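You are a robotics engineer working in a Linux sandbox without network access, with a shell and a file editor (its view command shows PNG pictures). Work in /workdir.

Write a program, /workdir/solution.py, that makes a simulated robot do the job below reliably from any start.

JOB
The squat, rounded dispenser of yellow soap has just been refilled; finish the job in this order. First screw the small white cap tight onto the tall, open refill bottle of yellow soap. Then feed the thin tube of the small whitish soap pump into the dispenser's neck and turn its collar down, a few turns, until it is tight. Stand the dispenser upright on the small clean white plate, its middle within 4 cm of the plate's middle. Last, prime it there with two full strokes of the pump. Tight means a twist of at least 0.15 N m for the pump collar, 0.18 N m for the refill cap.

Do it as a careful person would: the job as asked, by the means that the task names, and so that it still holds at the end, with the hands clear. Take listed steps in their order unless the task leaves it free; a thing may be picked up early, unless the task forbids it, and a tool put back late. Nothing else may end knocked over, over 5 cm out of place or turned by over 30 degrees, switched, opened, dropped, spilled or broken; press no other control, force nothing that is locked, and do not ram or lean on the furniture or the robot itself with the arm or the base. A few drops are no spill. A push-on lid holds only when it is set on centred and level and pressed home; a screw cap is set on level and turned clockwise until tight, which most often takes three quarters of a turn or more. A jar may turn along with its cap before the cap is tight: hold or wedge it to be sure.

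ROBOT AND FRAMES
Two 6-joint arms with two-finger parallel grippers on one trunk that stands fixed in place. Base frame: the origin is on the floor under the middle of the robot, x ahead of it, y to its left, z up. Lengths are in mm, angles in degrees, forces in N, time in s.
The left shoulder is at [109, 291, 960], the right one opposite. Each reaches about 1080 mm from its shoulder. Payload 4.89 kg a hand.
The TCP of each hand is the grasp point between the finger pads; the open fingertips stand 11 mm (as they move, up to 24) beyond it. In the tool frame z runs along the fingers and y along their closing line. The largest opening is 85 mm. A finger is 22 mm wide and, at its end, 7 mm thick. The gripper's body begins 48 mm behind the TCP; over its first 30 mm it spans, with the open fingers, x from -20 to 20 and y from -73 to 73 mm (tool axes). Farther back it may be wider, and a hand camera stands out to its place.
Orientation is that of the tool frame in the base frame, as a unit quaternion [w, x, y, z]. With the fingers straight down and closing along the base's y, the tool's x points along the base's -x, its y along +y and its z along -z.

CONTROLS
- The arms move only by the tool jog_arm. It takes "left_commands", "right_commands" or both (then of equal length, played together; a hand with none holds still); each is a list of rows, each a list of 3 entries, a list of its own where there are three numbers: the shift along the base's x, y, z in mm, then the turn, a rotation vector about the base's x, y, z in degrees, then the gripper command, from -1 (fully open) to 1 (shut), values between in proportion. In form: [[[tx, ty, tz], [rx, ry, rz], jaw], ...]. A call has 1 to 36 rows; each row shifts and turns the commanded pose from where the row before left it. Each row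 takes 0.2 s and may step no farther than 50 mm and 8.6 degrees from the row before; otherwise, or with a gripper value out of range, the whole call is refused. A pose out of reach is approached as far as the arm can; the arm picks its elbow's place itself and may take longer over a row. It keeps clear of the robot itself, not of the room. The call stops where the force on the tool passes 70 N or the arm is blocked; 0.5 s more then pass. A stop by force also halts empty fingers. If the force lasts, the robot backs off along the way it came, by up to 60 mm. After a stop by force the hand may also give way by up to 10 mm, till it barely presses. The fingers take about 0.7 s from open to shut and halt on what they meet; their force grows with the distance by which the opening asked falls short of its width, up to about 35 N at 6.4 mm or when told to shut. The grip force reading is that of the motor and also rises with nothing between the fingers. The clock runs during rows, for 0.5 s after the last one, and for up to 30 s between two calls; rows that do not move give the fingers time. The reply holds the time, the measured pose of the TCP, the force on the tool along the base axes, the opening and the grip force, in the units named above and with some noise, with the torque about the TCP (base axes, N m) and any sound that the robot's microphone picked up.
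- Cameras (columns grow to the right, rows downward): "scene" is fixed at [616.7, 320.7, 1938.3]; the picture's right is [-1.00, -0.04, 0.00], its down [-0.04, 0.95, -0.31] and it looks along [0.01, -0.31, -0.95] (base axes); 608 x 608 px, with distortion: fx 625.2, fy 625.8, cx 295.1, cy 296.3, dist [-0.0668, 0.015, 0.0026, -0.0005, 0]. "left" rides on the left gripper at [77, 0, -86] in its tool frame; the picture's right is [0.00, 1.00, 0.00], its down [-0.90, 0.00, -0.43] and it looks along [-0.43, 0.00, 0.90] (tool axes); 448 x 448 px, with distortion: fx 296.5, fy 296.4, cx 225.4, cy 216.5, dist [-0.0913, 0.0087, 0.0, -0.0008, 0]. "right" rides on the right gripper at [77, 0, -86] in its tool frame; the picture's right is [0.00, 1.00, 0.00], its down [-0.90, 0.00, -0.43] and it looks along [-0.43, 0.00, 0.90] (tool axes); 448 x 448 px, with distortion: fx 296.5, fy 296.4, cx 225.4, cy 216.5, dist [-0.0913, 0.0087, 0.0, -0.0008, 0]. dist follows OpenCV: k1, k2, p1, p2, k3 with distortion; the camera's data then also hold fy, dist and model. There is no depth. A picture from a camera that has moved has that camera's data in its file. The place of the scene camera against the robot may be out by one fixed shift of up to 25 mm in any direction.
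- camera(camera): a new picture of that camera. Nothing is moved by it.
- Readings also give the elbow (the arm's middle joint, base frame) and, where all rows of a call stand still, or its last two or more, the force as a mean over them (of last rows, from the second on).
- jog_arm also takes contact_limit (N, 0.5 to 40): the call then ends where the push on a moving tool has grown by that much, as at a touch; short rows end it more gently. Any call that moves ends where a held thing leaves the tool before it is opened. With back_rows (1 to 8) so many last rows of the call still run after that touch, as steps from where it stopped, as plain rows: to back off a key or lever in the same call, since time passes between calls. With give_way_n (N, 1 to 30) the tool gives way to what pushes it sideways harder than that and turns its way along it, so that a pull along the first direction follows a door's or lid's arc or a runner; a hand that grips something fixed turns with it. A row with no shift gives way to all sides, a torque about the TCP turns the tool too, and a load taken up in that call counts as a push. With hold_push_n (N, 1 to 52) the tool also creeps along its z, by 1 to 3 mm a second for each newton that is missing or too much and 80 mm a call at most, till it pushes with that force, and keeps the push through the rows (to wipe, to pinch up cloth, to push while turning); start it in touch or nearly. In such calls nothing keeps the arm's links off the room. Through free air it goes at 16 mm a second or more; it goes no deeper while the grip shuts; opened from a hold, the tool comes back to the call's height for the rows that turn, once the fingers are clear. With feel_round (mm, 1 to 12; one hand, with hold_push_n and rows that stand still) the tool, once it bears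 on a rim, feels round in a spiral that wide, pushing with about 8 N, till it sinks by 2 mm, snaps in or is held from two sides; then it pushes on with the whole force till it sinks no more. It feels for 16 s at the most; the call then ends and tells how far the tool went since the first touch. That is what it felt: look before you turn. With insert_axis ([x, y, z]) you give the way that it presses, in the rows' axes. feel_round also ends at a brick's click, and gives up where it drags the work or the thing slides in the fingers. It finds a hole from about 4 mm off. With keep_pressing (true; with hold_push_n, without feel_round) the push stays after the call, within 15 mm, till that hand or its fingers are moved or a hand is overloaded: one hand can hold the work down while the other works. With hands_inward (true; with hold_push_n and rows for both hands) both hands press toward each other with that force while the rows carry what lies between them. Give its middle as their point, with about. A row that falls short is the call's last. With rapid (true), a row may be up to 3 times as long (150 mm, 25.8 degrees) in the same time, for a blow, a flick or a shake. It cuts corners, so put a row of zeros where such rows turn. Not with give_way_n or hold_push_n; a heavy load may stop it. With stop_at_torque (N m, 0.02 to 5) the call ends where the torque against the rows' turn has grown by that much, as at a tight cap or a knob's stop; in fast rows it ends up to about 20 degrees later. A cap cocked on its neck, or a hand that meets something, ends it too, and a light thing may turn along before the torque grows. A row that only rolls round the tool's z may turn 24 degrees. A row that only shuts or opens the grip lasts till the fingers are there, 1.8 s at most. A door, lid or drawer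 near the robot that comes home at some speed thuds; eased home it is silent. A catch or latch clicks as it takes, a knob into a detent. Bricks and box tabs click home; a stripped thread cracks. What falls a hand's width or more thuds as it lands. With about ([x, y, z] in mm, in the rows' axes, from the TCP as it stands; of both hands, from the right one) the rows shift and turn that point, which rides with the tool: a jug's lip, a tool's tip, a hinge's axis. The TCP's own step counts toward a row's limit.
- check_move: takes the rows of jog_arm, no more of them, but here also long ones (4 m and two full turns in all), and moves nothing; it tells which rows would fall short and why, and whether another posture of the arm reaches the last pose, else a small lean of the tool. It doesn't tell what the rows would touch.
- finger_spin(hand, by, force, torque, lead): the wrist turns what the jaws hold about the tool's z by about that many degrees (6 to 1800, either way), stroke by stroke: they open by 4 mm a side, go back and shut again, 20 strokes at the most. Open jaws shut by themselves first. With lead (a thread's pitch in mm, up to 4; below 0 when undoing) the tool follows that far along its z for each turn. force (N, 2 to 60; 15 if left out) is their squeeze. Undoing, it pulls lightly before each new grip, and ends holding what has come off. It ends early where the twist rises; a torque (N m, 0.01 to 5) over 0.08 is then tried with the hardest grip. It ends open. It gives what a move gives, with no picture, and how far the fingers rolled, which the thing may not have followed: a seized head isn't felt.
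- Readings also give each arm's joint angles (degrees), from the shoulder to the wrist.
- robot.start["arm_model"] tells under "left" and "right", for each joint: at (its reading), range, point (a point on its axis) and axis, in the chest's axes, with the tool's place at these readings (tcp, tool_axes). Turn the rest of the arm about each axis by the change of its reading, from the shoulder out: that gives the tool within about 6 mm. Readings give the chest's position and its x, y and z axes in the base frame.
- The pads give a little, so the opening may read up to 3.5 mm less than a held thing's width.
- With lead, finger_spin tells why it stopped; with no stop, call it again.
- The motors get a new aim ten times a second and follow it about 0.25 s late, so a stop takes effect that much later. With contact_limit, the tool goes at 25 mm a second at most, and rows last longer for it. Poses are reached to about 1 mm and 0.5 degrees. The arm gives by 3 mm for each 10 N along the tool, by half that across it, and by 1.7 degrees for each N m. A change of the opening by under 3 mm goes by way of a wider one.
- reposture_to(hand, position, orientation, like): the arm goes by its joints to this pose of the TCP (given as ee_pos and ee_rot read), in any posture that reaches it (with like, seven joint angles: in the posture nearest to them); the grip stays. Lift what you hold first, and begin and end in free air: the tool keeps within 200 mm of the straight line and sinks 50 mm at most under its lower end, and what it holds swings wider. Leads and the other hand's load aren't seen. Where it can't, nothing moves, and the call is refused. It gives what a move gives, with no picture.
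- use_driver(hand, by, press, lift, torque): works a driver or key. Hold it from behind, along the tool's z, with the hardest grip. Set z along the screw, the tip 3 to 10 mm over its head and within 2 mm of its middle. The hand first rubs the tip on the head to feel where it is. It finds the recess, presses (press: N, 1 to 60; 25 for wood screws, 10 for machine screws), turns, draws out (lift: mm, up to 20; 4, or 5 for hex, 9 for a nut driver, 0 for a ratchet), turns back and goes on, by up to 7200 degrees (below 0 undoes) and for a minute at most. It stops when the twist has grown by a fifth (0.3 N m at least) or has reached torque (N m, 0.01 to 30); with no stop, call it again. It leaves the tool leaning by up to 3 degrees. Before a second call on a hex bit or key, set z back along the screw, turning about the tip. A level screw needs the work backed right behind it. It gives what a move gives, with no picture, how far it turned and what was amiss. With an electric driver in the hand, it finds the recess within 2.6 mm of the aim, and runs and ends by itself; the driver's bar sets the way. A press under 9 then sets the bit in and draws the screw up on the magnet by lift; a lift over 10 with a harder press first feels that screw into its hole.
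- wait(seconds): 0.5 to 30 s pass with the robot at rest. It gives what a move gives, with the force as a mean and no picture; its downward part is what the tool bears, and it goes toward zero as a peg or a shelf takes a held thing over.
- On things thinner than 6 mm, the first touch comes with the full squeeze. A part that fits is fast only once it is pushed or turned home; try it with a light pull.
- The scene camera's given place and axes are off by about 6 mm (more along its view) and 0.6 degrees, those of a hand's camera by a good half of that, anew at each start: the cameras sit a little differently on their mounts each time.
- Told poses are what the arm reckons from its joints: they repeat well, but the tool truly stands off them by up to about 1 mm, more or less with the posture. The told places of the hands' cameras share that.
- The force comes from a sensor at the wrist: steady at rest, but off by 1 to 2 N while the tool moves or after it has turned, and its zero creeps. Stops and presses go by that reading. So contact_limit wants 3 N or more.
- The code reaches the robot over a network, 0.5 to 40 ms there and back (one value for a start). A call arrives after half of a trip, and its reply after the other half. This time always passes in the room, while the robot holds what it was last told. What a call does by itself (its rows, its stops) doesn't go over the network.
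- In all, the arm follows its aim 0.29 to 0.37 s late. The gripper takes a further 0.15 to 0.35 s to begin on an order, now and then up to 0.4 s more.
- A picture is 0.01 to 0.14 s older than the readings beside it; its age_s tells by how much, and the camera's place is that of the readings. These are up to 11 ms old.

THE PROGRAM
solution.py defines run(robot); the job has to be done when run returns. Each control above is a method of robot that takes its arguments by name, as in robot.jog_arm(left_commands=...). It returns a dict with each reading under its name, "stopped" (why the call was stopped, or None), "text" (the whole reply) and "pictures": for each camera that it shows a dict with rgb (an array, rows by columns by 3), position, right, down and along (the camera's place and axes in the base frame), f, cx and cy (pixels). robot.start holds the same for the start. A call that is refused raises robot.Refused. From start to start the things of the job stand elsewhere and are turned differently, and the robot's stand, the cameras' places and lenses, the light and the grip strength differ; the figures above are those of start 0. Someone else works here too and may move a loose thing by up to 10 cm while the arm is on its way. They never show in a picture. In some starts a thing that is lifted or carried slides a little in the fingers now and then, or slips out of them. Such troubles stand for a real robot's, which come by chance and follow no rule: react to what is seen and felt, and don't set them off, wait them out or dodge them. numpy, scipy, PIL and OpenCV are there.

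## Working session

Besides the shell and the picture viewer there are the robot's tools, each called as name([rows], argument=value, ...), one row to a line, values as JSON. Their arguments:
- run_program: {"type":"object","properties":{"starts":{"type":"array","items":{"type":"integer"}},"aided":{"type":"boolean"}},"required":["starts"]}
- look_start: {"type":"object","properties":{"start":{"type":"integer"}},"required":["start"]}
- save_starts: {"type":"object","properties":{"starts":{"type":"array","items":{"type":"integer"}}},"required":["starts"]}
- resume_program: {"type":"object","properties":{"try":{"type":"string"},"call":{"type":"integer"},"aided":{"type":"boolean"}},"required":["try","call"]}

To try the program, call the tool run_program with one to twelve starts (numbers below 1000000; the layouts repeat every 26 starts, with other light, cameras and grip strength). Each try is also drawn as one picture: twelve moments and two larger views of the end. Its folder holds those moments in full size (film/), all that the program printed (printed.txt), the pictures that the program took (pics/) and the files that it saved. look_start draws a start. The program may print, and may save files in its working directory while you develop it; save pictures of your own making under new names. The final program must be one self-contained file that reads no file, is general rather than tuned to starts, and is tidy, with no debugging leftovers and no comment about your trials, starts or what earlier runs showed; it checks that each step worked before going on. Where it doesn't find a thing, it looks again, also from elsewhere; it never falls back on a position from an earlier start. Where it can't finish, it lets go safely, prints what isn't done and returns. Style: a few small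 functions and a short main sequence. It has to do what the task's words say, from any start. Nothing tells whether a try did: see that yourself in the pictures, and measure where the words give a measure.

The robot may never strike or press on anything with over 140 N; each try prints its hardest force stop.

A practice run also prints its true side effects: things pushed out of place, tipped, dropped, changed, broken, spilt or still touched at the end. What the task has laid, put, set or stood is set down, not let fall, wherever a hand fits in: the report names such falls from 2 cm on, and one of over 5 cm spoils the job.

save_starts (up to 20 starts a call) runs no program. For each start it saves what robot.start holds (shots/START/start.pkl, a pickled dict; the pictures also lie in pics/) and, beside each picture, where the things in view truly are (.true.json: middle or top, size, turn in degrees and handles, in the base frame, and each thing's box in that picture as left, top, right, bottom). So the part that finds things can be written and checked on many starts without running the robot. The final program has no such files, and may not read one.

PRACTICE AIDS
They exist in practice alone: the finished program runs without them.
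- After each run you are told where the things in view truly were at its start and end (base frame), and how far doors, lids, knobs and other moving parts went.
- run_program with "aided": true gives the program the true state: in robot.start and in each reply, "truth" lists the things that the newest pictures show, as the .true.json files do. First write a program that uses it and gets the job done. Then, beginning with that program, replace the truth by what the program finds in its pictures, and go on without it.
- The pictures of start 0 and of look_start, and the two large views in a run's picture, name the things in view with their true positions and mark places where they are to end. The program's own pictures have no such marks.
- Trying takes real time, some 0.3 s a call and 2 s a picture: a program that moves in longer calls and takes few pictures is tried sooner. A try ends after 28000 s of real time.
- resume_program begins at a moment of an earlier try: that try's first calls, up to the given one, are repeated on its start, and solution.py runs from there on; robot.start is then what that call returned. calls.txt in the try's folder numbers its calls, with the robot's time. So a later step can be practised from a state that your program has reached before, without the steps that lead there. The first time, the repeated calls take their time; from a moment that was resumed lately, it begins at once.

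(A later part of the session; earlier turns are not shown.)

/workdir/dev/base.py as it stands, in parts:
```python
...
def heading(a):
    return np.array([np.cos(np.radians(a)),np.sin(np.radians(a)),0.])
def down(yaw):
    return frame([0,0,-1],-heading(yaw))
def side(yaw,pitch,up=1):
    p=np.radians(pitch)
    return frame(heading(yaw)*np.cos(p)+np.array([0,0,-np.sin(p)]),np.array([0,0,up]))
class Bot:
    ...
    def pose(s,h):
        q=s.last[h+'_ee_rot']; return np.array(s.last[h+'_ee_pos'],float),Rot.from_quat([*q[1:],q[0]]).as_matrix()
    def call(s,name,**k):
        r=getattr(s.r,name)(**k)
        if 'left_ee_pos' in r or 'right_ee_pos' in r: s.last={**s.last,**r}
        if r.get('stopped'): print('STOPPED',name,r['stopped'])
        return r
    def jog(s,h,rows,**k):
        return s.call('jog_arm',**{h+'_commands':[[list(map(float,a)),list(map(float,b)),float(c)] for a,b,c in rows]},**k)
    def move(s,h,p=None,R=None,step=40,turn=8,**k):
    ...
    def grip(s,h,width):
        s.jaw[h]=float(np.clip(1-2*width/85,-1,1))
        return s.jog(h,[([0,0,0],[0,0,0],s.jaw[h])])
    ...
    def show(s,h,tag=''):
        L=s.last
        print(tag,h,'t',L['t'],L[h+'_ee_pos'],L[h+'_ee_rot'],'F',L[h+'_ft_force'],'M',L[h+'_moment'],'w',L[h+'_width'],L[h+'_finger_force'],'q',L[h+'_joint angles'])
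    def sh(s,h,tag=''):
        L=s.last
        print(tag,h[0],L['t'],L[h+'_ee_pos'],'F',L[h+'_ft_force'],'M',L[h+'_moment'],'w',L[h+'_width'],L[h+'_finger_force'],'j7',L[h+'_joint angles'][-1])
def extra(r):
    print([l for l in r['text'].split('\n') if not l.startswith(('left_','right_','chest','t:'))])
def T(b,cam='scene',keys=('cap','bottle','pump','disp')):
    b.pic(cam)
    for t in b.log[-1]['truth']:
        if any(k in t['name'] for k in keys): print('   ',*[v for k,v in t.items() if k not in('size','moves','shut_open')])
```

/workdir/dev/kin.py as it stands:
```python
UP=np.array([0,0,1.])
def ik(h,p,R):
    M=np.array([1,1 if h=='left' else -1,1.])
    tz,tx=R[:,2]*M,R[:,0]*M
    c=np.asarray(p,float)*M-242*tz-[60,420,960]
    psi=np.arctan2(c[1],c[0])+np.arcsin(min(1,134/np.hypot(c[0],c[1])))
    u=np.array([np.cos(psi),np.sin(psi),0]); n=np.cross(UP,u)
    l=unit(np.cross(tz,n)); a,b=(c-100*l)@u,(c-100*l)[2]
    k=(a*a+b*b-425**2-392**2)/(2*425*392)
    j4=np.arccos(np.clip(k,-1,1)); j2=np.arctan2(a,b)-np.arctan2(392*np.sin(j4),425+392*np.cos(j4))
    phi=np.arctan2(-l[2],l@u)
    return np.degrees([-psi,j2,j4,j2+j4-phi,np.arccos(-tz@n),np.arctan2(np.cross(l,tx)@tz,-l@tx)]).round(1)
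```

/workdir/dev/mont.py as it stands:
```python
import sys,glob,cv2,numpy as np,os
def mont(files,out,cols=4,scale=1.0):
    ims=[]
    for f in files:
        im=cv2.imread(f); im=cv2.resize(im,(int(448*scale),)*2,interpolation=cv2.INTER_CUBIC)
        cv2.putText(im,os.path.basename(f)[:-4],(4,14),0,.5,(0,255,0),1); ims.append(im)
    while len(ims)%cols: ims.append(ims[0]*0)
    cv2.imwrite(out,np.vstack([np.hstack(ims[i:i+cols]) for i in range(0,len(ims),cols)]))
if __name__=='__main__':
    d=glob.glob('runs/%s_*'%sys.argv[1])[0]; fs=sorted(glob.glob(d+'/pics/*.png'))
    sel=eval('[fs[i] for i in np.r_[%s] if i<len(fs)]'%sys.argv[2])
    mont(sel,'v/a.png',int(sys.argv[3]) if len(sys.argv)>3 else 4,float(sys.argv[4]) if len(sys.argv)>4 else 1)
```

```bash
cd /workdir && sed -E "s/\"right joints allow[^\"]*\",? ?//" runs/005_start1/printed.txt | grep -v '^\[\]' | head -36 | cut -c1-330
```

```text
open r 130.3 [708.7, -60.8, 1098.6] F [7.6, 3.1, -2.8] M [-0.05, 1.19, -0.09] w 59.5 0.0 j7 138.2
    soap refill bottle [709.0, -60.0, 993.0] 41.0 0 [900.0, 1086.0]
    refill cap [709.0, -60.0, 1081.0] 151.0 0 [1072.0, 1090.0]
back r 133.9 [709.5, -61.5, 1094.8] F [0.6, 0.1, -0.2] M [0.01, 0.1, -0.02] w 59.5 0.0 j7 -162.0
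shut r 135.9 [709.7, -60.5, 1095.2] F [-0.2, 2.8, 1.0] M [0.07, 0.06, -0.02] w 32.6 40.6 j7 -161.9
STOPPED jog_arm stopped in row 27 (right hand): the torque grew by the amount asked; the commanded pose is now the measured one
['stopped in row 27 (right hand): the torque grew by the amount asked; the commanded pose is now the measured one']
 r 141.6 [709.6, -60.3, 1093.7] F [3.9, 3.6, -1.6] M [-0.03, 0.69, -0.29] w 32.6 41.2 j7 41.0
    soap refill bottle [710.0, -60.0, 993.0] 41.0 0 [900.0, 1086.0]
    refill cap [710.0, -60.0, 1080.0] -52.0 0 [1071.0, 1089.0]
 r 143.2 [709.7, -60.2, 1093.7] F [3.9, 1.4, -3.1] M [-0.03, 0.59, 0.22] w 32.6 40.6 j7 44.0
       l 143.2 [705.9, -59.2, 999.8] F [1.2, 0.2, 3.4] M [0.19, 0.48, -0.2] w 66.3 40.0 j7 6.7
 r 144.8 [709.7, -60.3, 1093.6] F [4.0, 1.3, -2.4] M [0.0, 0.62, 0.22] w 32.6 40.8 j7 47.8
       l 144.8 [706.1, -59.2, 999.8] F [1.1, -0.4, 3.4] M [0.22, 0.52, -0.15] w 66.3 40.3 j7 6.6
 r 146.5 [709.6, -60.4, 1093.6] F [4.5, 2.6, -2.4] M [-0.17, 0.73, 0.21] w 32.6 40.9 j7 52.0
       l 146.5 [706.1, -59.2, 999.8] F [1.0, -0.9, 3.5] M [0.23, 0.52, -0.17] w 66.3 40.5 j7 6.6
 r 148.1 [709.9, -60.2, 1093.6] F [3.3, 1.4, -2.7] M [-0.02, 0.6, 0.51] w 32.6 40.5 j7 55.5
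       l 148.1 [706.2, -59.1, 999.9] F [1.6, 0.1, 4.1] M [0.24, 0.61, -0.43] w 66.3 40.5 j7 6.4
    soap refill bottle [710.0, -60.0, 993.0] 39.0 0 [900.0, 1086.0]
    refill cap [710.0, -61.0, 1080.0] -66.0 0 [1070.0, 1089.0]
 r 149.7 [709.8, -60.5, 1093.5] F [4.7, 1.1, -2.7] M [-0.13, 0.83, 0.94] w 32.6 40.5 j7 58.9
       l 149.7 [705.9, -59.1, 999.8] F [0.9, 0.1, 4.0] M [0.22, 0.6, -0.88] w 66.3 40.1 j7 6.0
 r 151.3 [709.8, -61.1, 1093.2] F [6.4, -0.3, -2.5] M [-0.05, 0.78, 0.59] w 32.3 41.3 j7 63.4
       l 151.3 [705.6, -59.2, 999.9] F [-0.6, 1.2, 3.5] M [0.13, 0.47, -0.56] w 66.3 40.3 j7 6.3
 r 152.9 [709.6, -60.7, 1093.4] F [4.9, 1.6, -2.5] M [-0.01, 0.79, 0.49] w 32.0 40.7 j7 67.4
       l 152.9 [706.0, -59.2, 999.9] F [0.7, 0.7, 3.8] M [0.21, 0.5, -0.46] w 66.3 40.6 j7 6.4
 r 154.5 [709.4, -60.9, 1093.4] F [5.2, 2.6, -2.9] M [-0.23, 0.84, 0.93] w 32.0 40.9 j7 70.5
       l 154.5 [706.0, -59.5, 999.9] F [1.5, 0.1, 3.9] M [0.3, 0.6, -0.91] w 66.3 40.2 j7 5.8
    soap refill bottle [710.0, -61.0, 993.0] 39.0 0 [900.0, 1086.0]
    refill cap [710.0, -61.0, 1080.0] -67.0 0 [1070.0, 1089.0]
 r 156.1 [709.4, -60.4, 1093.5] F [5.0, 2.2, -3.0] M [-0.02, 0.74, 1.21] w 32.0 40.8 j7 74.3
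       l 156.1 [706.1, -59.5, 999.9] F [2.0, 0.1, 3.9] M [0.29, 0.56, -1.26] w 66.3 40.2 j7 5.5
 r 157.7 [709.4, -60.4, 1093.6] F [4.5, 4.2, -2.7] M [-0.07, 0.86, 0.92] w 32.6 41.1 j7 78.9
       l 157.7 [705.9, -59.7, 999.7] F [1.3, -2.1, 4.2] M [0.41, 0.68, -0.92] w 66.3 40.3 j7 5.8
 r 159.3 [709.5, -60.5, 1093.4] F [6.0, 2.0, -3.8] M [-0.02, 0.85, 0.97] w 32.6 41.3 j7 82.9
       l 159.3 [705.8, -59.2, 999.6] F [0.8, -0.6, 3.8] M [0.3, 0.56, -0.96] w 66.3 40.5 j7 5.8
```

```bash
cd /workdir && tail -1 runs/005_start1/calls.txt; cat > dev/e4.py <<'EOF'
def run(robot):
    b=Bot(robot); Z=[0,0,0]; b.jaw['right']=1-120/85
    K=['pump','disp']
    b.move('right',[709,-61,1160]); b.move('right',[500,-200,1200],down(0))
    b.grip('left',85); p,R=b.pose('left'); b.move('left',p-80*R[:,2]); b.move('left',p-80*R[:,2]+[0,0,120])
    R=side(1,60,-1); c=np.array([734,306.6,914.5]); p=c-14.4*R[:,2]
    b.move('left',p+[0,0,200],R); b.grip('left',50); b.move('left',p+[0,0,50],R); T(b,'left',K); b.move('left',p,R,step=8); b.sh('left')
    b.grip('left',0); b.sh('left'); T(b,'left',K)
    b.move('left',p+[0,0,30],step=8); b.move('left',p+[0,0,270]); T(b,'left',K)
    R2=side(-90,30,1); top=np.array([716,92,1031.])
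    b.move('left',top+[0,100,150]-14.4*R2[:,2],R2); b.show('left'); T(b,'left',K)
    b.move('right',[560,-20,1130],side(35,40,1)); b.show('right')
    b.move('left',top+[0,0,125]-14.4*R2[:,2],R2); b.show('left'); T(b,'left',K); T(b,'right',K)
    r=b.move('left',top+[0,0,40]-14.4*R2[:,2],R2,step=5,contact_limit=4); b.sh('left'); T(b,'left',K); T(b,'right',K)
    r=b.move('left',top+[0,0,-5]-14.4*R2[:,2],R2,step=1.5,contact_limit=4); b.sh('left'); T(b,'left',K); T(b,'right',K)
    b.grip('left',50);  T(b,'right',K)
    p,R=b.pose('left'); b.move('left',p+[0,70,0],step=10); T(b,'left',K); T(b,'right',K)
EOF
cat dev/base.py dev/kin.py dev/e4.py > solution.py;python3 -c "
from solution import *
print(ik('left',[716,104,1040],side(-90,30)),ik('right',[560,-20,1130],side(35,40,1)),ik('right',[716,92,1060],down(0)),ik('right',[716,92,1100],down(0)))"; sed -i 's/\[560,-20,1130\],side(35,40,1)/[560,60,1120],side(12,35,-1)/' solution.py
```

```text
117 168.7 s camera
[ -2.4  27.6  87.8 111.2  30.1  85.2] [ 23.    2.6 113.9 165.9  80.9 172.2] [28.7 52.8 24.6 77.4 90.  28.7] [28.7 59.7  5.1 64.7 90.  28.7]
```

resume_program(try="005_start1", call=117, aided=true)

```text
start 1: the program ran to its end; ended at 209 s after 32 calls; force stops 0; side effects: none; picture: runs/006_start1/film.png
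truly, at the start (base frame, mm): soap refill bottle middle [709.0, -61.0, 993.0], turned 40.0 degrees; soap dispenser middle [716.0, 92.0, 965.0], turned -39.0 degrees; side plate top [927.0, 40.0, 906.0], turned -177.0 degrees; soap pump middle [703.0, 301.0, 912.0], slid to -0.0 (shut 0.0, open 11.0)
truly, at the end (base frame, mm): soap refill bottle middle [709.0, -60.0, 993.0], turned 40.0 degrees; soap dispenser middle [716.0, 92.0, 965.0], turned -39.0 degrees; side plate top [927.0, 40.0, 906.0], turned -177.0 degrees; soap pump middle [723.0, 100.0, 1065.0], slid to -0.0 (shut 0.0, open 11.0); pump collar middle [715.0, 85.0, 985.0], turned 43.0 degrees; refill cap middle [709.0, -60.0, 1079.0], turned -64.0 degrees; side plate middle [927.0, 40.0, 910.0], turned -177.0 degrees; dish drainer middle [1048.0, 373.0, 950.0], turned -90.0 degrees; funnel middle [955.0, -165.0, 962.0], turned -90.0 degrees
truly, parts that move: soap pump slides from 0 (shut) to 11 (open) mm: -0 at the start, -0 to -0 on the way, -0 at the end; kitchen scale tare button slides from 0 (shut) to 2 (open) mm: -0 at the start, -0 to -0 on the way, -0 at the end
6, 0.6] M [0.0, 0.38, -0.22] w 59.8 0.0 q [40.6, 15.4, 0.0, 103.7, 170.7, 113.3, 17.2]
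 left t 196.1 [716.0, 104.3, 1163.1] [0.353, 0.614, -0.611, 0.353] F [-0.6, 0.7, -2.1] M [-0.44, 0.02, 0.15] w 27.5 40.9 q [-2.4, 22.6, 0.0, 76.4, 95.0, 30.2, 85.6]
    soap dispenser [716.0, 92.0, 965.0] -39.0 0 [900.0, 1031.0]
    soap pump [721.0, 93.0, 1188.0] [[716.0, 94.0, 1194.0]] [0.0, 0.0, -1.0] -0.0
    pump collar [716.0, 94.0, 1106.0] 45.0 0 [1041.0, 1170.0]
    soap dispenser [716.0, 92.0, 965.0] -39.0 0 [900.0, 1031.0]
    soap pump [721.0, 93.0, 1188.0] [[716.0, 94.0, 1194.0]] [0.0, 0.0, -1.0] -0.0
    pump collar [716.0, 94.0, 1106.0] 45.0 0 [1041.0, 1170.0]
 l 200.2 [716.1, 104.3, 1078.0] F [0.2, 0.0, 0.1] M [0.04, 0.01, -0.02] w 27.5 41.5 j7 85.6
    soap dispenser [716.0, 92.0, 965.0] -39.0 0 [900.0, 1031.0]
    soap pump [721.0, 93.0, 1103.0] [[716.0, 94.0, 1109.0]] [0.0, 0.0, -1.0] -0.0
    pump collar [716.0, 94.0, 1020.0] 45.0 0 [956.0, 1085.0]
    soap dispenser [716.0, 92.0, 965.0] -39.0 0 [900.0, 1031.0]
    soap pump [721.0, 93.0, 1103.0] [[716.0, 94.0, 1109.0]] [0.0, 0.0, -1.0] -0.0
    pump collar [716.0, 94.0, 1020.0] 45.0 0 [956.0, 1085.0]
STOPPED jog_arm stopped in row 27 (left hand): the force on the tool changed by as much as was asked; the commanded pose now lies on the row's line, as far along as the tool got
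 l 206.1 [716.2, 104.6, 1042.4] F [0.0, -0.2, 1.3] M [0.05, 0.02, -0.01] w 27.5 40.4 j7 84.4
    soap dispenser [716.0, 92.0, 965.0] -39.0 0 [900.0, 1031.0]
    soap pump [721.0, 93.0, 1067.0] [[716.0, 94.0, 1073.0]] [0.0, -0.01, -1.0] -0.0
    pump collar [716.0, 94.0, 985.0] 44.0 0 [921.0, 1049.0]
    soap dispenser [716.0, 92.0, 965.0] -39.0 0 [900.0, 1031.0]
    soap pump [721.0, 93.0, 1067.0] [[716.0, 94.0, 1073.0]] [0.0, -0.01, -1.0] -0.0
    pump collar [716.0, 94.0, 985.0] 44.0 0 [921.0, 1049.0]
    soap dispenser [716.0, 92.0, 965.0] -39.0 0 [900.0, 1031.0]
    soap pump [723.0, 100.0, 1065.0] [[718.0, 102.0, 1072.0]] [-0.03, -0.2, -0.98] -0.0
    pump collar [715.0, 85.0, 985.0] 43.0 12 [918.0, 1052.0]
    soap dispenser [716.0, 92.0, 965.0] -39.0 0 [900.0, 1031.0]
    soap pump [723.0, 100.0, 1065.0] [[718.0, 102.0, 1072.0]] [-0.03, -0.2, -0.98] -0.0
    pump collar [715.0, 85.0, 985.0] 43.0 12 [918.0, 1052.0]
    soap dispenser [716.0, 92.0, 965.0] -39.0 0 [900.0, 1031.0]
    soap pump [723.0, 100.0, 1065.0] [[718.0, 102.0, 1072.0]] [-0.03, -0.2, -0.98] -0.0
    pump collar [715.0, 85.0, 985.0] 43.0 12 [918.0, 1052.0]
```

```bash
cd /workdir && ls runs/006_start1/pics/*.png | wc -l; python3 dev/mont.py 006 -13:-11,-9,-8,-5,-4,-2,-1 4 1; tail -1 runs/006_start1/calls.txt; head -12 runs/006_start1/printed.txt
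```

```text
14
149 209.4 s camera
    soap dispenser [716.0, 92.0, 965.0] -39.0 0 [900.0, 1031.0]
    soap pump [703.0, 301.0, 912.0] [[697.0, 306.0, 914.0]] [1.0, 0.02, 0.0] -0.0
    pump collar [785.0, 308.0, 914.0] -89.0 90 [894.0, 934.0]
 l 184.2 [726.8, 306.5, 926.6] F [0.5, -1.0, 1.9] M [0.14, 0.23, 0.08] w 50.3 0.1 j7 -1.4
 l 185.6 [726.9, 306.5, 926.6] F [0.6, -0.5, 2.0] M [0.09, 0.24, 0.04] w 27.5 40.2 j7 -1.4
    soap dispenser [716.0, 92.0, 965.0] -39.0 0 [900.0, 1031.0]
    soap pump [703.0, 301.0, 913.0] [[696.0, 306.0, 914.0]] [1.0, 0.01, 0.0] -0.0
    pump collar [785.0, 307.0, 914.0] -89.0 90 [894.0, 934.0]
    soap dispenser [716.0, 92.0, 965.0] -39.0 0 [900.0, 1031.0]
    soap pump [703.0, 301.0, 1183.0] [[696.0, 306.0, 1184.0]] [1.0, 0.01, 0.0] -0.0
    pump collar [785.0, 307.0, 1184.0] -89.0 90 [1164.0, 1205.0]
 left t 192.6 [716.6, 204.6, 1188.5] [0.354, 0.612, -0.612, 0.354] F [-0.4, 1.0, -2.7] M [-0.53, 0.04, 0.11] w 27.5 40.8 q [-11.3, 21.6, 0.0, 70.5, 73.4, 31.8, 68.3]
```

View /workdir/v/a.png

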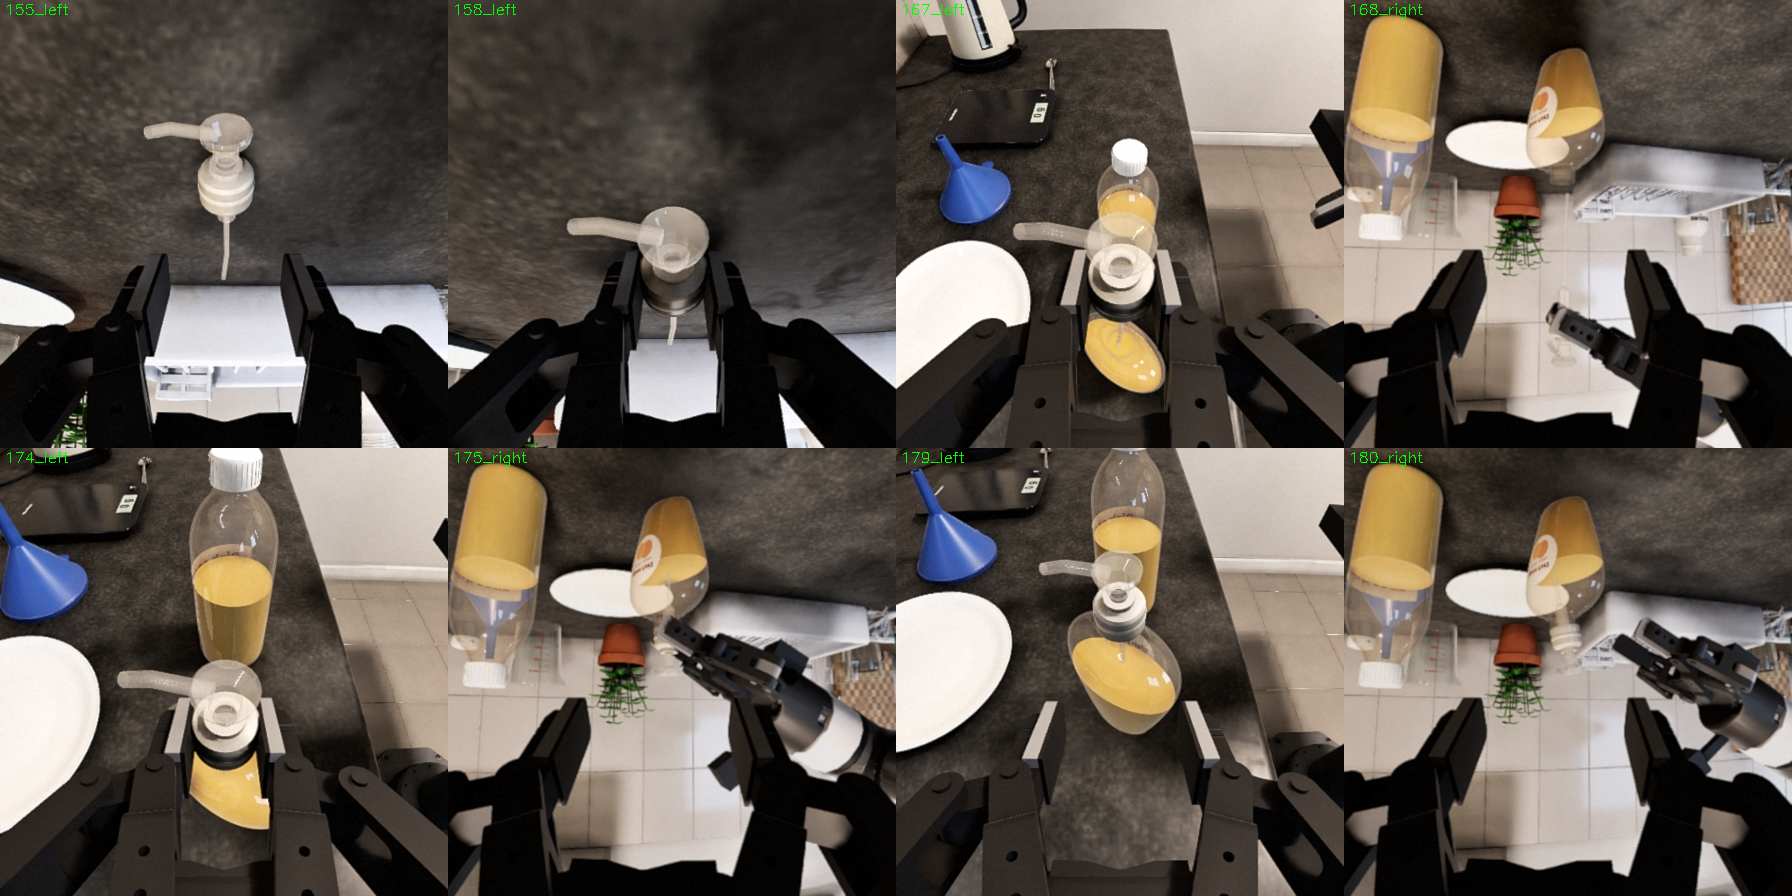

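```bash
cd /workdir && tail -9 runs/006_start1/calls.txt; cat > dev/e5.py <<'EOF'
def run(robot):
    b=Bot(robot); Z=[0,0,0]; b.jaw['right']=1-120/85
    K=['pump','disp']
    r=b.jog('left',[(Z,Z,1)]*3,hold_push_n=5,feel_round=4,insert_axis=[0,0,-1]); extra(r); b.sh('left'); T(b,'right',K)
    b.jog('left',[([0,0,5],Z,1)]*4); b.sh('left');  T(b,'right',K)
    for dy in (-.7,-1.4,-2.1,-2.8,-3.5,-4.2):
        b.move('left',[716,104.4+dy,1048]); b.move('left',[716,104.4+dy,1048]); b.sh('left')
        b.move('left',[716,104.4+dy,1025],step=1.5,contact_limit=4); b.sh('left',dy); T(b,'right',K)
        b.jog('left',[([0,0,5],Z,1)]*3)
    dy=-2
    b.move('left',[716,104.4+dy,1048]); b.move('left',[716,104.4+dy,1048]); b.sh('left')
    b.move('left',[716,104.4+dy,1025],step=1.5,contact_limit=4); b.sh('left',dy); T(b,'right',K)
    b.grip('left',50);  T(b,'right',K)
    p,R=b.pose('left'); b.move('left',p+[0,70,0],step=10); T(b,'left',K); T(b,'right',K)
EOF
sed -i "s/print('STOPPED',name,r\['stopped'\])/print('STOPPED',r['stopped'][:75])/" dev/base.py
cat dev/base.py dev/kin.py dev/e5.py > solution.py
```

```text
141 200.2 s camera
142 206.1 s jog_arm
143 206.1 s camera
144 206.2 s camera
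145 207.4 s jog_arm
146 207.4 s camera
147 209.4 s jog_arm
148 209.4 s camera
149 209.4 s camera
```

resume_program(try="006_start1", call=144, aided=true)

```text
start 1: the program ran to its end; ended at 260 s after 43 calls; force stops 0; side effects: none; picture: runs/007_start1/film.png
truly, at the start (base frame, mm): soap refill bottle middle [709.0, -61.0, 993.0], turned 40.0 degrees; soap dispenser middle [716.0, 92.0, 965.0], turned -39.0 degrees; side plate top [927.0, 40.0, 906.0], turned -177.0 degrees; soap pump middle [703.0, 301.0, 912.0], slid to -0.0 (shut 0.0, open 11.0)
truly, at the end (base frame, mm): soap refill bottle middle [709.0, -60.0, 993.0], turned 40.0 degrees; soap dispenser middle [716.0, 92.0, 965.0], turned -38.0 degrees; side plate top [927.0, 40.0, 906.0], turned -177.0 degrees; soap pump middle [722.0, 82.0, 1066.0], slid to -0.0 (shut 0.0, open 11.0); pump collar middle [716.0, 96.0, 985.0], turned 44.0 degrees; refill cap middle [709.0, -60.0, 1079.0], turned -64.0 degrees; side plate middle [927.0, 40.0, 910.0], turned -177.0 degrees; dish drainer middle [1048.0, 373.0, 950.0], turned -90.0 degrees; funnel middle [955.0, -165.0, 962.0], turned -90.0 degrees
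truly, parts that move: soap pump slides from 0 (shut) to 11 (open) mm: -0 at the start, -0 to -0 on the way, -0 at the end; kitchen scale tare button slides from 0 (shut) to 2 (open) mm: -0 at the start, -0 to -0 on the way, -0 at the end
.3] M [-0.06, -0.02, 0.03] w 27.5 40.8 j7 84.8
STOPPED stopped in row 6 (left hand): the force on the tool changed by as much as w
-2.8 l 242.6 [715.9, 101.9, 1042.7] F [-0.2, 0.1, 0.6] M [-0.01, 0.01, 0.0] w 27.5 40.8 j7 84.8
    soap dispenser [716.0, 92.0, 965.0] -38.0 0 [900.0, 1031.0]
    soap pump [721.0, 88.0, 1067.0] [[716.0, 89.0, 1073.0]] [0.0, 0.0, -1.0] -0.0
    pump collar [716.0, 89.0, 985.0] 44.0 0 [921.0, 1049.0]
 l 245.4 [716.4, 101.8, 1048.1] F [0.2, 0.0, 0.0] M [0.02, 0.02, -0.03] w 27.5 40.8 j7 84.8
STOPPED stopped in row 7 (left hand): the force on the tool changed by as much as w
-3.5 l 247.4 [716.1, 100.8, 1042.6] F [-0.5, -0.1, 0.3] M [-0.03, -0.03, 0.05] w 27.5 40.0 j7 85.0
    soap dispenser [716.0, 92.0, 965.0] -38.0 0 [900.0, 1031.0]
    soap pump [721.0, 87.0, 1067.0] [[716.0, 88.0, 1073.0]] [0.0, 0.0, -1.0] -0.0
    pump collar [716.0, 88.0, 985.0] 44.0 0 [921.0, 1049.0]
 l 250.2 [716.1, 100.8, 1048.1] F [-0.1, 0.9, -0.2] M [-0.08, -0.01, 0.02] w 27.5 40.9 j7 85.0
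STOPPED stopped in row 8 (left hand): the force on the tool changed by as much as w
-4.2 l 252.2 [716.0, 99.9, 1042.2] F [0.5, -0.3, 0.3] M [0.02, 0.05, -0.07] w 27.5 40.9 j7 85.2
    soap dispenser [716.0, 92.0, 966.0] -38.0 0 [900.0, 1031.0]
    soap pump [721.0, 86.0, 1067.0] [[716.0, 87.0, 1073.0]] [0.0, 0.0, -1.0] -0.0
    pump collar [716.0, 88.0, 985.0] 44.0 0 [921.0, 1049.0]
 l 255.0 [716.1, 102.8, 1048.0] F [0.0, -0.5, -0.5] M [0.01, 0.0, 0.0] w 27.5 40.7 j7 84.7
STOPPED stopped in row 7 (left hand): the force on the tool changed by as much as w
-2 l 257.0 [716.3, 102.2, 1042.0] F [0.1, 0.1, 1.1] M [0.05, 0.04, -0.03] w 27.5 40.9 j7 84.7
    soap dispenser [716.0, 92.0, 965.0] -38.0 0 [900.0, 1031.0]
    soap pump [721.0, 88.0, 1067.0] [[716.0, 90.0, 1073.0]] [0.0, 0.0, -1.0] -0.0
    pump collar [716.0, 90.0, 985.0] 44.0 0 [921.0, 1049.0]
    soap dispenser [716.0, 92.0, 965.0] -38.0 0 [900.0, 1031.0]
    soap pump [722.0, 82.0, 1066.0] [[717.0, 83.0, 1072.0]] [-0.02, 0.15, -0.99] -0.0
    pump collar [716.0, 96.0, 985.0] 44.0 9 [918.0, 1051.0]
    soap dispenser [716.0, 92.0, 965.0] -38.0 0 [900.0, 1031.0]
    soap pump [722.0, 82.0, 1066.0] [[717.0, 83.0, 1072.0]] [-0.02, 0.15, -0.99] -0.0
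    pump collar [716.0, 96.0, 985.0] 44.0 9 [918.0, 1051.0]
    soap dispenser [716.0, 92.0, 965.0] -38.0 0 [900.0, 1031.0]
    soap pump [722.0, 82.0, 1066.0] [[717.0, 83.0, 1072.0]] [-0.02, 0.15, -0.99] -0.0
    pump collar [716.0, 96.0, 985.0] 44.0 9 [918.0, 1051.0]
```

```bash
cd /workdir && grep -v "pump collar" runs/007_start1/printed.txt | head -36; tail -1 runs/007_start1/calls.txt
```

```text
["left joints allow a turn about the tool's z of: [260.0, -90.0]", 'the left tool went since the first touch: [-0.4, 0.5, -0.2]']
 l 223.8 [716.1, 104.6, 1039.5] F [1.0, 0.5, 4.5] M [-0.14, -0.08, 0.01] w 27.5 40.7 j7 83.1
    soap dispenser [716.0, 92.0, 966.0] -38.0 0 [900.0, 1031.0]
    soap pump [721.0, 91.0, 1064.0] [[716.0, 92.0, 1070.0]] [0.01, 0.0, -1.0] -0.0
 l 225.2 [716.1, 104.9, 1058.1] F [0.0, 0.0, -0.4] M [-0.04, -0.01, -0.01] w 27.5 41.0 j7 84.3
    soap dispenser [716.0, 92.0, 965.0] -38.0 0 [900.0, 1031.0]
    soap pump [721.0, 91.0, 1082.0] [[716.0, 92.0, 1088.0]] [0.0, 0.0, -1.0] -0.0
 l 226.8 [716.1, 103.2, 1047.8] F [0.1, 0.8, -0.4] M [-0.08, 0.02, -0.02] w 27.5 41.1 j7 84.5
STOPPED stopped in row 7 (left hand): the force on the tool changed by as much as w
-0.7 l 228.6 [716.0, 104.2, 1042.8] F [-0.4, -0.5, 0.8] M [0.09, -0.06, 0.07] w 27.5 41.1 j7 84.4
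    soap dispenser [716.0, 92.0, 966.0] -38.0 0 [900.0, 1031.0]
    soap pump [721.0, 90.0, 1067.0] [[716.0, 91.0, 1073.0]] [0.0, 0.0, -1.0] -0.0
 l 231.4 [716.2, 103.0, 1047.9] F [-0.7, -0.6, -0.1] M [0.04, -0.04, 0.08] w 27.5 40.8 j7 84.6
STOPPED stopped in row 7 (left hand): the force on the tool changed by as much as w
-1.4 l 233.3 [716.4, 103.2, 1042.7] F [-0.1, 0.4, 0.9] M [0.02, 0.0, 0.0] w 27.5 41.0 j7 84.6
    soap dispenser [716.0, 92.0, 965.0] -38.0 0 [900.0, 1031.0]
    soap pump [721.0, 89.0, 1067.0] [[716.0, 90.0, 1073.0]] [0.0, 0.0, -1.0] -0.0
 l 236.2 [715.7, 101.8, 1047.5] F [0.3, -0.1, 0.1] M [0.05, 0.02, -0.05] w 27.5 40.6 j7 84.8
STOPPED stopped in row 7 (left hand): the force on the tool changed by as much as w
-2.1 l 238.0 [716.1, 101.6, 1042.5] F [0.0, 0.3, 1.2] M [0.05, 0.02, -0.01] w 27.5 40.2 j7 84.8
    soap dispenser [716.0, 92.0, 966.0] -38.0 0 [900.0, 1031.0]
    soap pump [721.0, 88.0, 1067.0] [[716.0, 89.0, 1073.0]] [0.0, 0.0, -1.0] -0.0
 l 240.8 [716.1, 101.9, 1047.4] F [-0.2, 0.4, -0.3] M [-0.06, -0.02, 0.03] w 27.5 40.8 j7 84.8
STOPPED stopped in row 6 (left hand): the force on the tool changed by as much as w
-2.8 l 242.6 [715.9, 101.9, 1042.7] F [-0.2, 0.1, 0.6] M [-0.01, 0.01, 0.0] w 27.5 40.8 j7 84.8
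    soap dispenser [716.0, 92.0, 965.0] -38.0 0 [900.0, 1031.0]
    soap pump [721.0, 88.0, 1067.0] [[716.0, 89.0, 1073.0]] [0.0, 0.0, -1.0] -0.0
 l 245.4 [716.4, 101.8, 1048.1] F [0.2, 0.0, 0.0] M [0.02, 0.02, -0.03] w 27.5 40.8 j7 84.8
STOPPED stopped in row 7 (left hand): the force on the tool changed by as much as w
-3.5 l 247.4 [716.1, 100.8, 1042.6] F [-0.5, -0.1, 0.3] M [-0.03, -0.03, 0.05] w 27.5 40.0 j7 85.0
    soap dispenser [716.0, 92.0, 965.0] -38.0 0 [900.0, 1031.0]
    soap pump [721.0, 87.0, 1067.0] [[716.0, 88.0, 1073.0]] [0.0, 0.0, -1.0] -0.0
 l 250.2 [716.1, 100.8, 1048.1] F [-0.1, 0.9, -0.2] M [-0.08, -0.01, 0.02] w 27.5 40.9 j7 85.0
STOPPED stopped in row 8 (left hand): the force on the tool changed by as much as w
-4.2 l 252.2 [716.0, 99.9, 1042.2] F [0.5, -0.3, 0.3] M [0.02, 0.05, -0.07] w 27.5 40.9 j7 85.2
    soap dispenser [716.0, 92.0, 966.0] -38.0 0 [900.0, 1031.0]
187 260.2 s camera
```

```bash
cd /workdir && cat > dev/e6.py <<'EOF'
def run(robot):
    b=Bot(robot); Z=[0,0,0]; b.jaw['right']=1-120/85; b.jaw['left']=-1
    K=['pump','disp']
    R=side(-38,30,-1); p=np.array([716,92,980.])-8*heading(-38)
    b.move('left',[650,200,1150],down(-38)); b.move('left',p-90*R[:,2],R); T(b,'left',K); b.move('right',[500,-200,1200],down(90))
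    b.move('left',p,R,step=10); b.grip('left',0); b.sh('left'); T(b,'left',K)
    b.grip('right',85); b.move('right',[660,80,1150],down(180)); b.move('right',[716,92,1095],down(180),step=10); T(b,'right',K)
    b.move('right',[716,92,1055],down(180),step=8); b.move('right',[716,92,1055],down(180),step=8); b.show('right');  T(b,'right',K)
    b.grip('right',0); b.sh('right'); T(b,'right',K)
    for k in range(6):
        for i in range(2):
            r=b.jog('right',[(Z,[0,0,-7.5],1)]*12,hold_push_n=4,stop_at_torque=.3); b.sh('right'); b.sh('left','     ')
            if r['stopped']: break
        T(b,'right',K)
        if r['stopped']: break
        b.grip('right',85); b.jog('right',[(Z,[0,0,20],-1)]*9); b.sh('right','back'); b.move('right',[716,92,1052-1.5*k],down(180)); b.grip('right',0); b.sh('right','shut')
    for i in range(5):
        r=b.jog('right',[(Z,[0,0,-1.5],1)]*2+[(Z,Z,1)]*3); b.sh('right'); b.sh('left','      '); extra(r)
    b.grip('right',85); b.sh('right'); b.sh('left','      '); T(b,'right',K)
EOF
cat dev/base.py dev/kin.py dev/e6.py > solution.py
```

```text
(no output)
```

resume_program(try="007_start1", call=187, aided=true)

```text
start 1: the program ran to its end; ended at 336 s after 46 calls; force stops 0; side effects: soap is still touched; picture: runs/008_start1/film.png
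truly, at the start (base frame, mm): soap refill bottle middle [709.0, -61.0, 993.0], turned 40.0 degrees; soap dispenser middle [716.0, 92.0, 965.0], turned -39.0 degrees; side plate top [927.0, 40.0, 906.0], turned -177.0 degrees; soap pump middle [703.0, 301.0, 912.0], slid to -0.0 (shut 0.0, open 11.0)
truly, at the end (base frame, mm): soap refill bottle middle [709.0, -60.0, 993.0], turned 40.0 degrees; soap dispenser middle [715.0, 92.0, 966.0], turned -39.0 degrees; side plate top [927.0, 40.0, 906.0], turned -177.0 degrees; soap pump middle [710.0, 93.0, 1056.0], slid to -0.0 (shut 0.0, open 11.0); pump collar middle [715.0, 92.0, 973.0], turned -133.0 degrees; refill cap middle [709.0, -60.0, 1079.0], turned -64.0 degrees; side plate middle [927.0, 40.0, 910.0], turned -177.0 degrees; funnel middle [955.0, -165.0, 962.0], turned -90.0 degrees; dish drainer middle [1048.0, 373.0, 950.0], turned -90.0 degrees
truly, parts that move: soap pump slides from 0 (shut) to 11 (open) mm: -0 at the start, -0 to -0 on the way, -0 at the end
 93.0, 1056.0] [[716.0, 92.0, 1062.0]] [0.0, 0.0, -1.0] -0.0
    pump collar [716.0, 92.0, 973.0] -129.0 0 [909.0, 1038.0]
back r 322.6 [716.0, 92.0, 1046.6] F [-0.1, 0.1, -0.3] M [-0.02, -0.01, 0.0] w 85.3 0.0 j7 -151.5
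shut r 325.1 [716.0, 92.1, 1049.6] F [0.0, 1.7, 1.2] M [-0.12, -0.02, 0.02] w 28.6 40.5 j7 -150.8
STOPPED stopped in row 3 (right hand): the torque grew by the amount asked; the com
 r 326.1 [716.5, 91.8, 1049.5] F [2.0, 1.1, 1.0] M [-0.06, -0.1, -0.29] w 28.6 40.7 j7 -145.0
      l 326.1 [709.2, 97.0, 980.5] F [-2.2, -0.6, 6.7] M [0.85, 0.55, 0.19] w 47.6 40.0 j7 -17.2
    soap dispenser [715.0, 92.0, 966.0] -38.0 0 [900.0, 1031.0]
    soap pump [710.0, 93.0, 1056.0] [[715.0, 92.0, 1062.0]] [0.0, 0.0, -1.0] -0.0
    pump collar [715.0, 92.0, 973.0] -129.0 0 [909.0, 1038.0]
 r 327.6 [716.3, 92.1, 1049.5] F [1.6, -1.4, 1.4] M [-0.1, -0.04, 0.28] w 28.6 40.5 j7 -142.9
       l 327.6 [709.1, 97.3, 980.5] F [-1.8, 0.2, 6.9] M [0.82, 0.48, -0.29] w 47.6 40.6 j7 -17.9
["right joints allow a turn about the tool's z of: [310.0, -30.0]"]
 r 329.2 [716.5, 91.9, 1049.5] F [0.7, -0.7, 0.1] M [-0.08, -0.01, 0.28] w 28.6 40.9 j7 -139.9
       l 329.2 [709.2, 97.2, 980.5] F [-1.3, -0.3, 7.2] M [0.86, 0.55, -0.24] w 47.6 40.6 j7 -17.9
["right joints allow a turn about the tool's z of: [310.0, -30.0]"]
 r 330.9 [716.2, 91.7, 1049.6] F [1.1, -2.7, -0.2] M [-0.1, -0.02, 0.87] w 28.6 41.1 j7 -137.9
       l 330.9 [709.0, 97.0, 980.6] F [-1.2, 1.3, 7.5] M [0.81, 0.57, -0.89] w 47.6 40.0 j7 -18.8
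["right joints allow a turn about the tool's z of: [310.0, -30.0]"]
 r 332.5 [716.3, 91.7, 1049.5] F [1.5, -1.6, 0.5] M [-0.15, -0.04, 0.82] w 28.6 40.3 j7 -134.8
       l 332.5 [709.0, 97.2, 980.5] F [-1.4, 1.5, 7.1] M [0.74, 0.5, -0.9] w 47.6 40.3 j7 -18.7
["right joints allow a turn about the tool's z of: [300.0, -40.0]"]
 r 334.1 [716.1, 91.9, 1049.5] F [1.5, -1.9, 0.1] M [-0.1, 0.0, 0.76] w 28.6 41.3 j7 -131.6
       l 334.1 [709.1, 97.2, 980.6] F [-1.0, 1.2, 7.4] M [0.74, 0.56, -0.82] w 47.6 40.1 j7 -18.5
["right joints allow a turn about the tool's z of: [300.0, -40.0]"]
 r 335.7 [716.0, 91.9, 1049.6] F [-0.4, -0.2, -0.1] M [0.03, -0.04, -0.01] w 84.7 0.0 j7 -130.2
       l 335.7 [709.6, 97.0, 980.5] F [0.2, -1.0, 7.1] M [0.9, 0.6, 0.0] w 47.6 40.3 j7 -17.6
    soap dispenser [715.0, 92.0, 966.0] -39.0 0 [900.0, 1031.0]
    soap pump [710.0, 93.0, 1056.0] [[716.0, 92.0, 1062.0]] [0.0, 0.0, -1.0] -0.0
    pump collar [715.0, 92.0, 973.0] -133.0 0 [909.0, 1038.0]
```

```bash
cd /workdir && grep -v "joints allow" runs/008_start1/printed.txt | head -58; tail -1 runs/008_start1/calls.txt; python3 dev/mont.py 008 0:7,-1 4 1
```

```text
    soap dispenser [716.0, 92.0, 965.0] -38.0 0 [900.0, 1031.0]
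    soap pump [721.0, 91.0, 1060.0] [[716.0, 92.0, 1066.0]] [0.0, 0.0, -1.0] -0.0
    pump collar [716.0, 92.0, 978.0] 47.0 0 [914.0, 1042.0]
 l 274.6 [710.3, 97.1, 980.3] F [0.2, -1.2, 7.0] M [0.82, 0.62, -0.05] w 47.6 40.1 j7 -17.0
    soap dispenser [716.0, 92.0, 966.0] -38.0 0 [900.0, 1031.0]
    soap pump [721.0, 91.0, 1060.0] [[716.0, 92.0, 1067.0]] [0.0, 0.0, -1.0] -0.0
    pump collar [716.0, 92.0, 978.0] 47.0 0 [914.0, 1042.0]
    soap dispenser [716.0, 92.0, 965.0] -38.0 0 [900.0, 1031.0]
    soap pump [721.0, 91.0, 1060.0] [[716.0, 92.0, 1067.0]] [0.0, 0.0, -1.0] -0.0
    pump collar [716.0, 92.0, 978.0] 47.0 0 [914.0, 1042.0]
 right t 283.9 [716.3, 92.2, 1054.7] [0.003, 1.0, -0.002, -0.002] F [-0.7, 0.6, 0.5] M [-0.09, -0.1, 0.0] w 84.7 0.1 q [28.8, 53.2, 0.0, 24.6, 77.4, 90.2, -151.1]
    soap dispenser [716.0, 92.0, 966.0] -38.0 0 [900.0, 1031.0]
    soap pump [721.0, 91.0, 1060.0] [[716.0, 92.0, 1067.0]] [0.0, 0.0, -1.0] -0.0
    pump collar [716.0, 92.0, 978.0] 47.0 0 [914.0, 1042.0]
 r 285.7 [716.3, 92.4, 1054.7] F [-0.5, 1.0, -0.3] M [-0.04, -0.1, -0.01] w 27.9 40.6 j7 -151.1
    soap dispenser [716.0, 92.0, 965.0] -38.0 0 [900.0, 1031.0]
    soap pump [721.0, 91.0, 1060.0] [[716.0, 92.0, 1066.0]] [0.0, 0.0, -1.0] -0.0
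    pump collar [716.0, 92.0, 978.0] 47.0 0 [914.0, 1042.0]
 r 288.7 [716.1, 91.9, 1054.1] F [0.7, 0.5, 2.3] M [-0.09, 0.3, 0.01] w 27.9 40.7 j7 -61.2
      l 288.7 [710.3, 97.0, 980.3] F [0.8, -1.1, 6.8] M [0.85, 0.61, -0.05] w 47.6 40.1 j7 -17.0
 r 291.7 [715.8, 92.5, 1053.2] F [2.5, 1.0, 3.9] M [-0.16, 0.76, -0.03] w 27.9 40.7 j7 28.8
      l 291.7 [710.5, 97.2, 980.3] F [1.5, -0.1, 6.7] M [0.77, 0.62, -0.06] w 47.6 40.2 j7 -16.9
    soap dispenser [716.0, 92.0, 966.0] -38.0 0 [900.0, 1031.0]
    soap pump [711.0, 93.0, 1059.0] [[716.0, 92.0, 1065.0]] [0.0, 0.0, -1.0] -0.0
    pump collar [716.0, 92.0, 976.0] -133.0 0 [912.0, 1041.0]
back r 296.2 [716.0, 92.3, 1051.0] F [0.3, 1.0, 0.3] M [-0.17, 0.06, -0.01] w 85.3 0.0 j7 -151.3
shut r 298.6 [716.0, 92.4, 1052.0] F [0.1, 1.3, -0.7] M [-0.08, 0.01, -0.02] w 27.9 41.2 j7 -151.1
 r 301.6 [715.8, 92.0, 1051.1] F [1.2, 1.4, 2.4] M [-0.08, 0.19, 0.0] w 27.9 40.2 j7 -61.1
      l 301.6 [710.1, 97.0, 980.3] F [-0.5, -1.7, 7.5] M [0.9, 0.6, -0.06] w 47.6 40.3 j7 -17.1
 r 304.6 [715.8, 92.2, 1050.1] F [3.9, 2.5, 3.2] M [-0.03, 0.55, -0.01] w 27.9 40.7 j7 28.8
      l 304.6 [710.2, 97.0, 980.3] F [0.2, -0.8, 7.1] M [0.83, 0.63, -0.07] w 47.6 39.9 j7 -17.0
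    soap dispenser [716.0, 92.0, 965.0] -38.0 0 [900.0, 1031.0]
    soap pump [721.0, 91.0, 1057.0] [[716.0, 92.0, 1064.0]] [0.0, 0.0, -1.0] -0.0
    pump collar [716.0, 92.0, 975.0] 51.0 0 [911.0, 1039.0]
back r 309.0 [716.0, 92.2, 1048.0] F [-0.6, 0.9, 0.3] M [-0.14, -0.1, 0.0] w 85.3 0.1 j7 -151.4
shut r 312.2 [715.9, 92.5, 1050.9] F [-0.3, 1.9, 0.1] M [-0.07, -0.06, 0.01] w 27.9 40.5 j7 -151.2
 r 315.2 [715.5, 92.2, 1049.9] F [0.8, 1.5, 3.0] M [-0.04, 0.19, 0.0] w 27.9 40.7 j7 -61.2
      l 315.2 [710.0, 96.9, 980.3] F [0.4, -1.5, 7.2] M [0.96, 0.62, -0.07] w 47.6 39.5 j7 -17.1
 r 318.2 [715.3, 92.4, 1049.3] F [3.7, 3.5, 3.9] M [-0.1, 0.56, 0.24] w 27.9 41.0 j7 28.4
      l 318.2 [710.0, 96.9, 980.3] F [0.4, -1.7, 7.0] M [1.0, 0.48, -0.3] w 47.6 40.2 j7 -17.6
    soap dispenser [716.0, 92.0, 965.0] -39.0 0 [900.0, 1031.0]
    soap pump [710.0, 93.0, 1056.0] [[716.0, 92.0, 1062.0]] [0.0, 0.0, -1.0] -0.0
    pump collar [716.0, 92.0, 973.0] -129.0 0 [909.0, 1038.0]
back r 322.6 [716.0, 92.0, 1046.6] F [-0.1, 0.1, -0.3] M [-0.02, -0.01, 0.0] w 85.3 0.0 j7 -151.5
shut r 325.1 [716.0, 92.1, 1049.6] F [0.0, 1.7, 1.2] M [-0.12, -0.02, 0.02] w 28.6 40.5 j7 -150.8
STOPPED stopped in row 3 (right hand): the torque grew by the amount asked; the com
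 r 326.1 [716.5, 91.8, 1049.5] F [2.0, 1.1, 1.0] M [-0.06, -0.1, -0.29] w 28.6 40.7 j7 -145.0
      l 326.1 [709.2, 97.0, 980.5] F [-2.2, -0.6, 6.7] M [0.85, 0.55, 0.19] w 47.6 40.0 j7 -17.2
    soap dispenser [715.0, 92.0, 966.0] -38.0 0 [900.0, 1031.0]
    soap pump [710.0, 93.0, 1056.0] [[715.0, 92.0, 1062.0]] [0.0, 0.0, -1.0] -0.0
    pump collar [715.0, 92.0, 973.0] -129.0 0 [909.0, 1038.0]
 r 327.6 [716.3, 92.1, 1049.5] F [1.6, -1.4, 1.4] M [-0.1, -0.04, 0.28] w 28.6 40.5 j7 -142.9
       l 327.6 [709.1, 97.3, 980.5] F [-1.8, 0.2, 6.9] M [0.82, 0.48, -0.29] w 47.6 40.6 j7 -17.9
 r 329.2 [716.5, 91.9, 1049.5] F [0.7, -0.7, 0.1] M [-0.08, -0.01, 0.28] w 28.6 40.9 j7 -139.9
       l 329.2 [709.2, 97.2, 980.5] F [-1.3, -0.3, 7.2] M [0.86, 0.55, -0.24] w 47.6 40.6 j7 -17.9
 r 330.9 [716.2, 91.7, 1049.6] F [1.1, -2.7, -0.2] M [-0.1, -0.02, 0.87] w 28.6 41.1 j7 -137.9
       l 330.9 [709.0, 97.0, 980.6] F [-1.2, 1.3, 7.5] M [0.81, 0.57, -0.89] w 47.6 40.0 j7 -18.8
 r 332.5 [716.3, 91.7, 1049.5] F [1.5, -1.6, 0.5] M [-0.15, -0.04, 0.82] w 28.6 40.3 j7 -134.8
233 335.7 s camera
```

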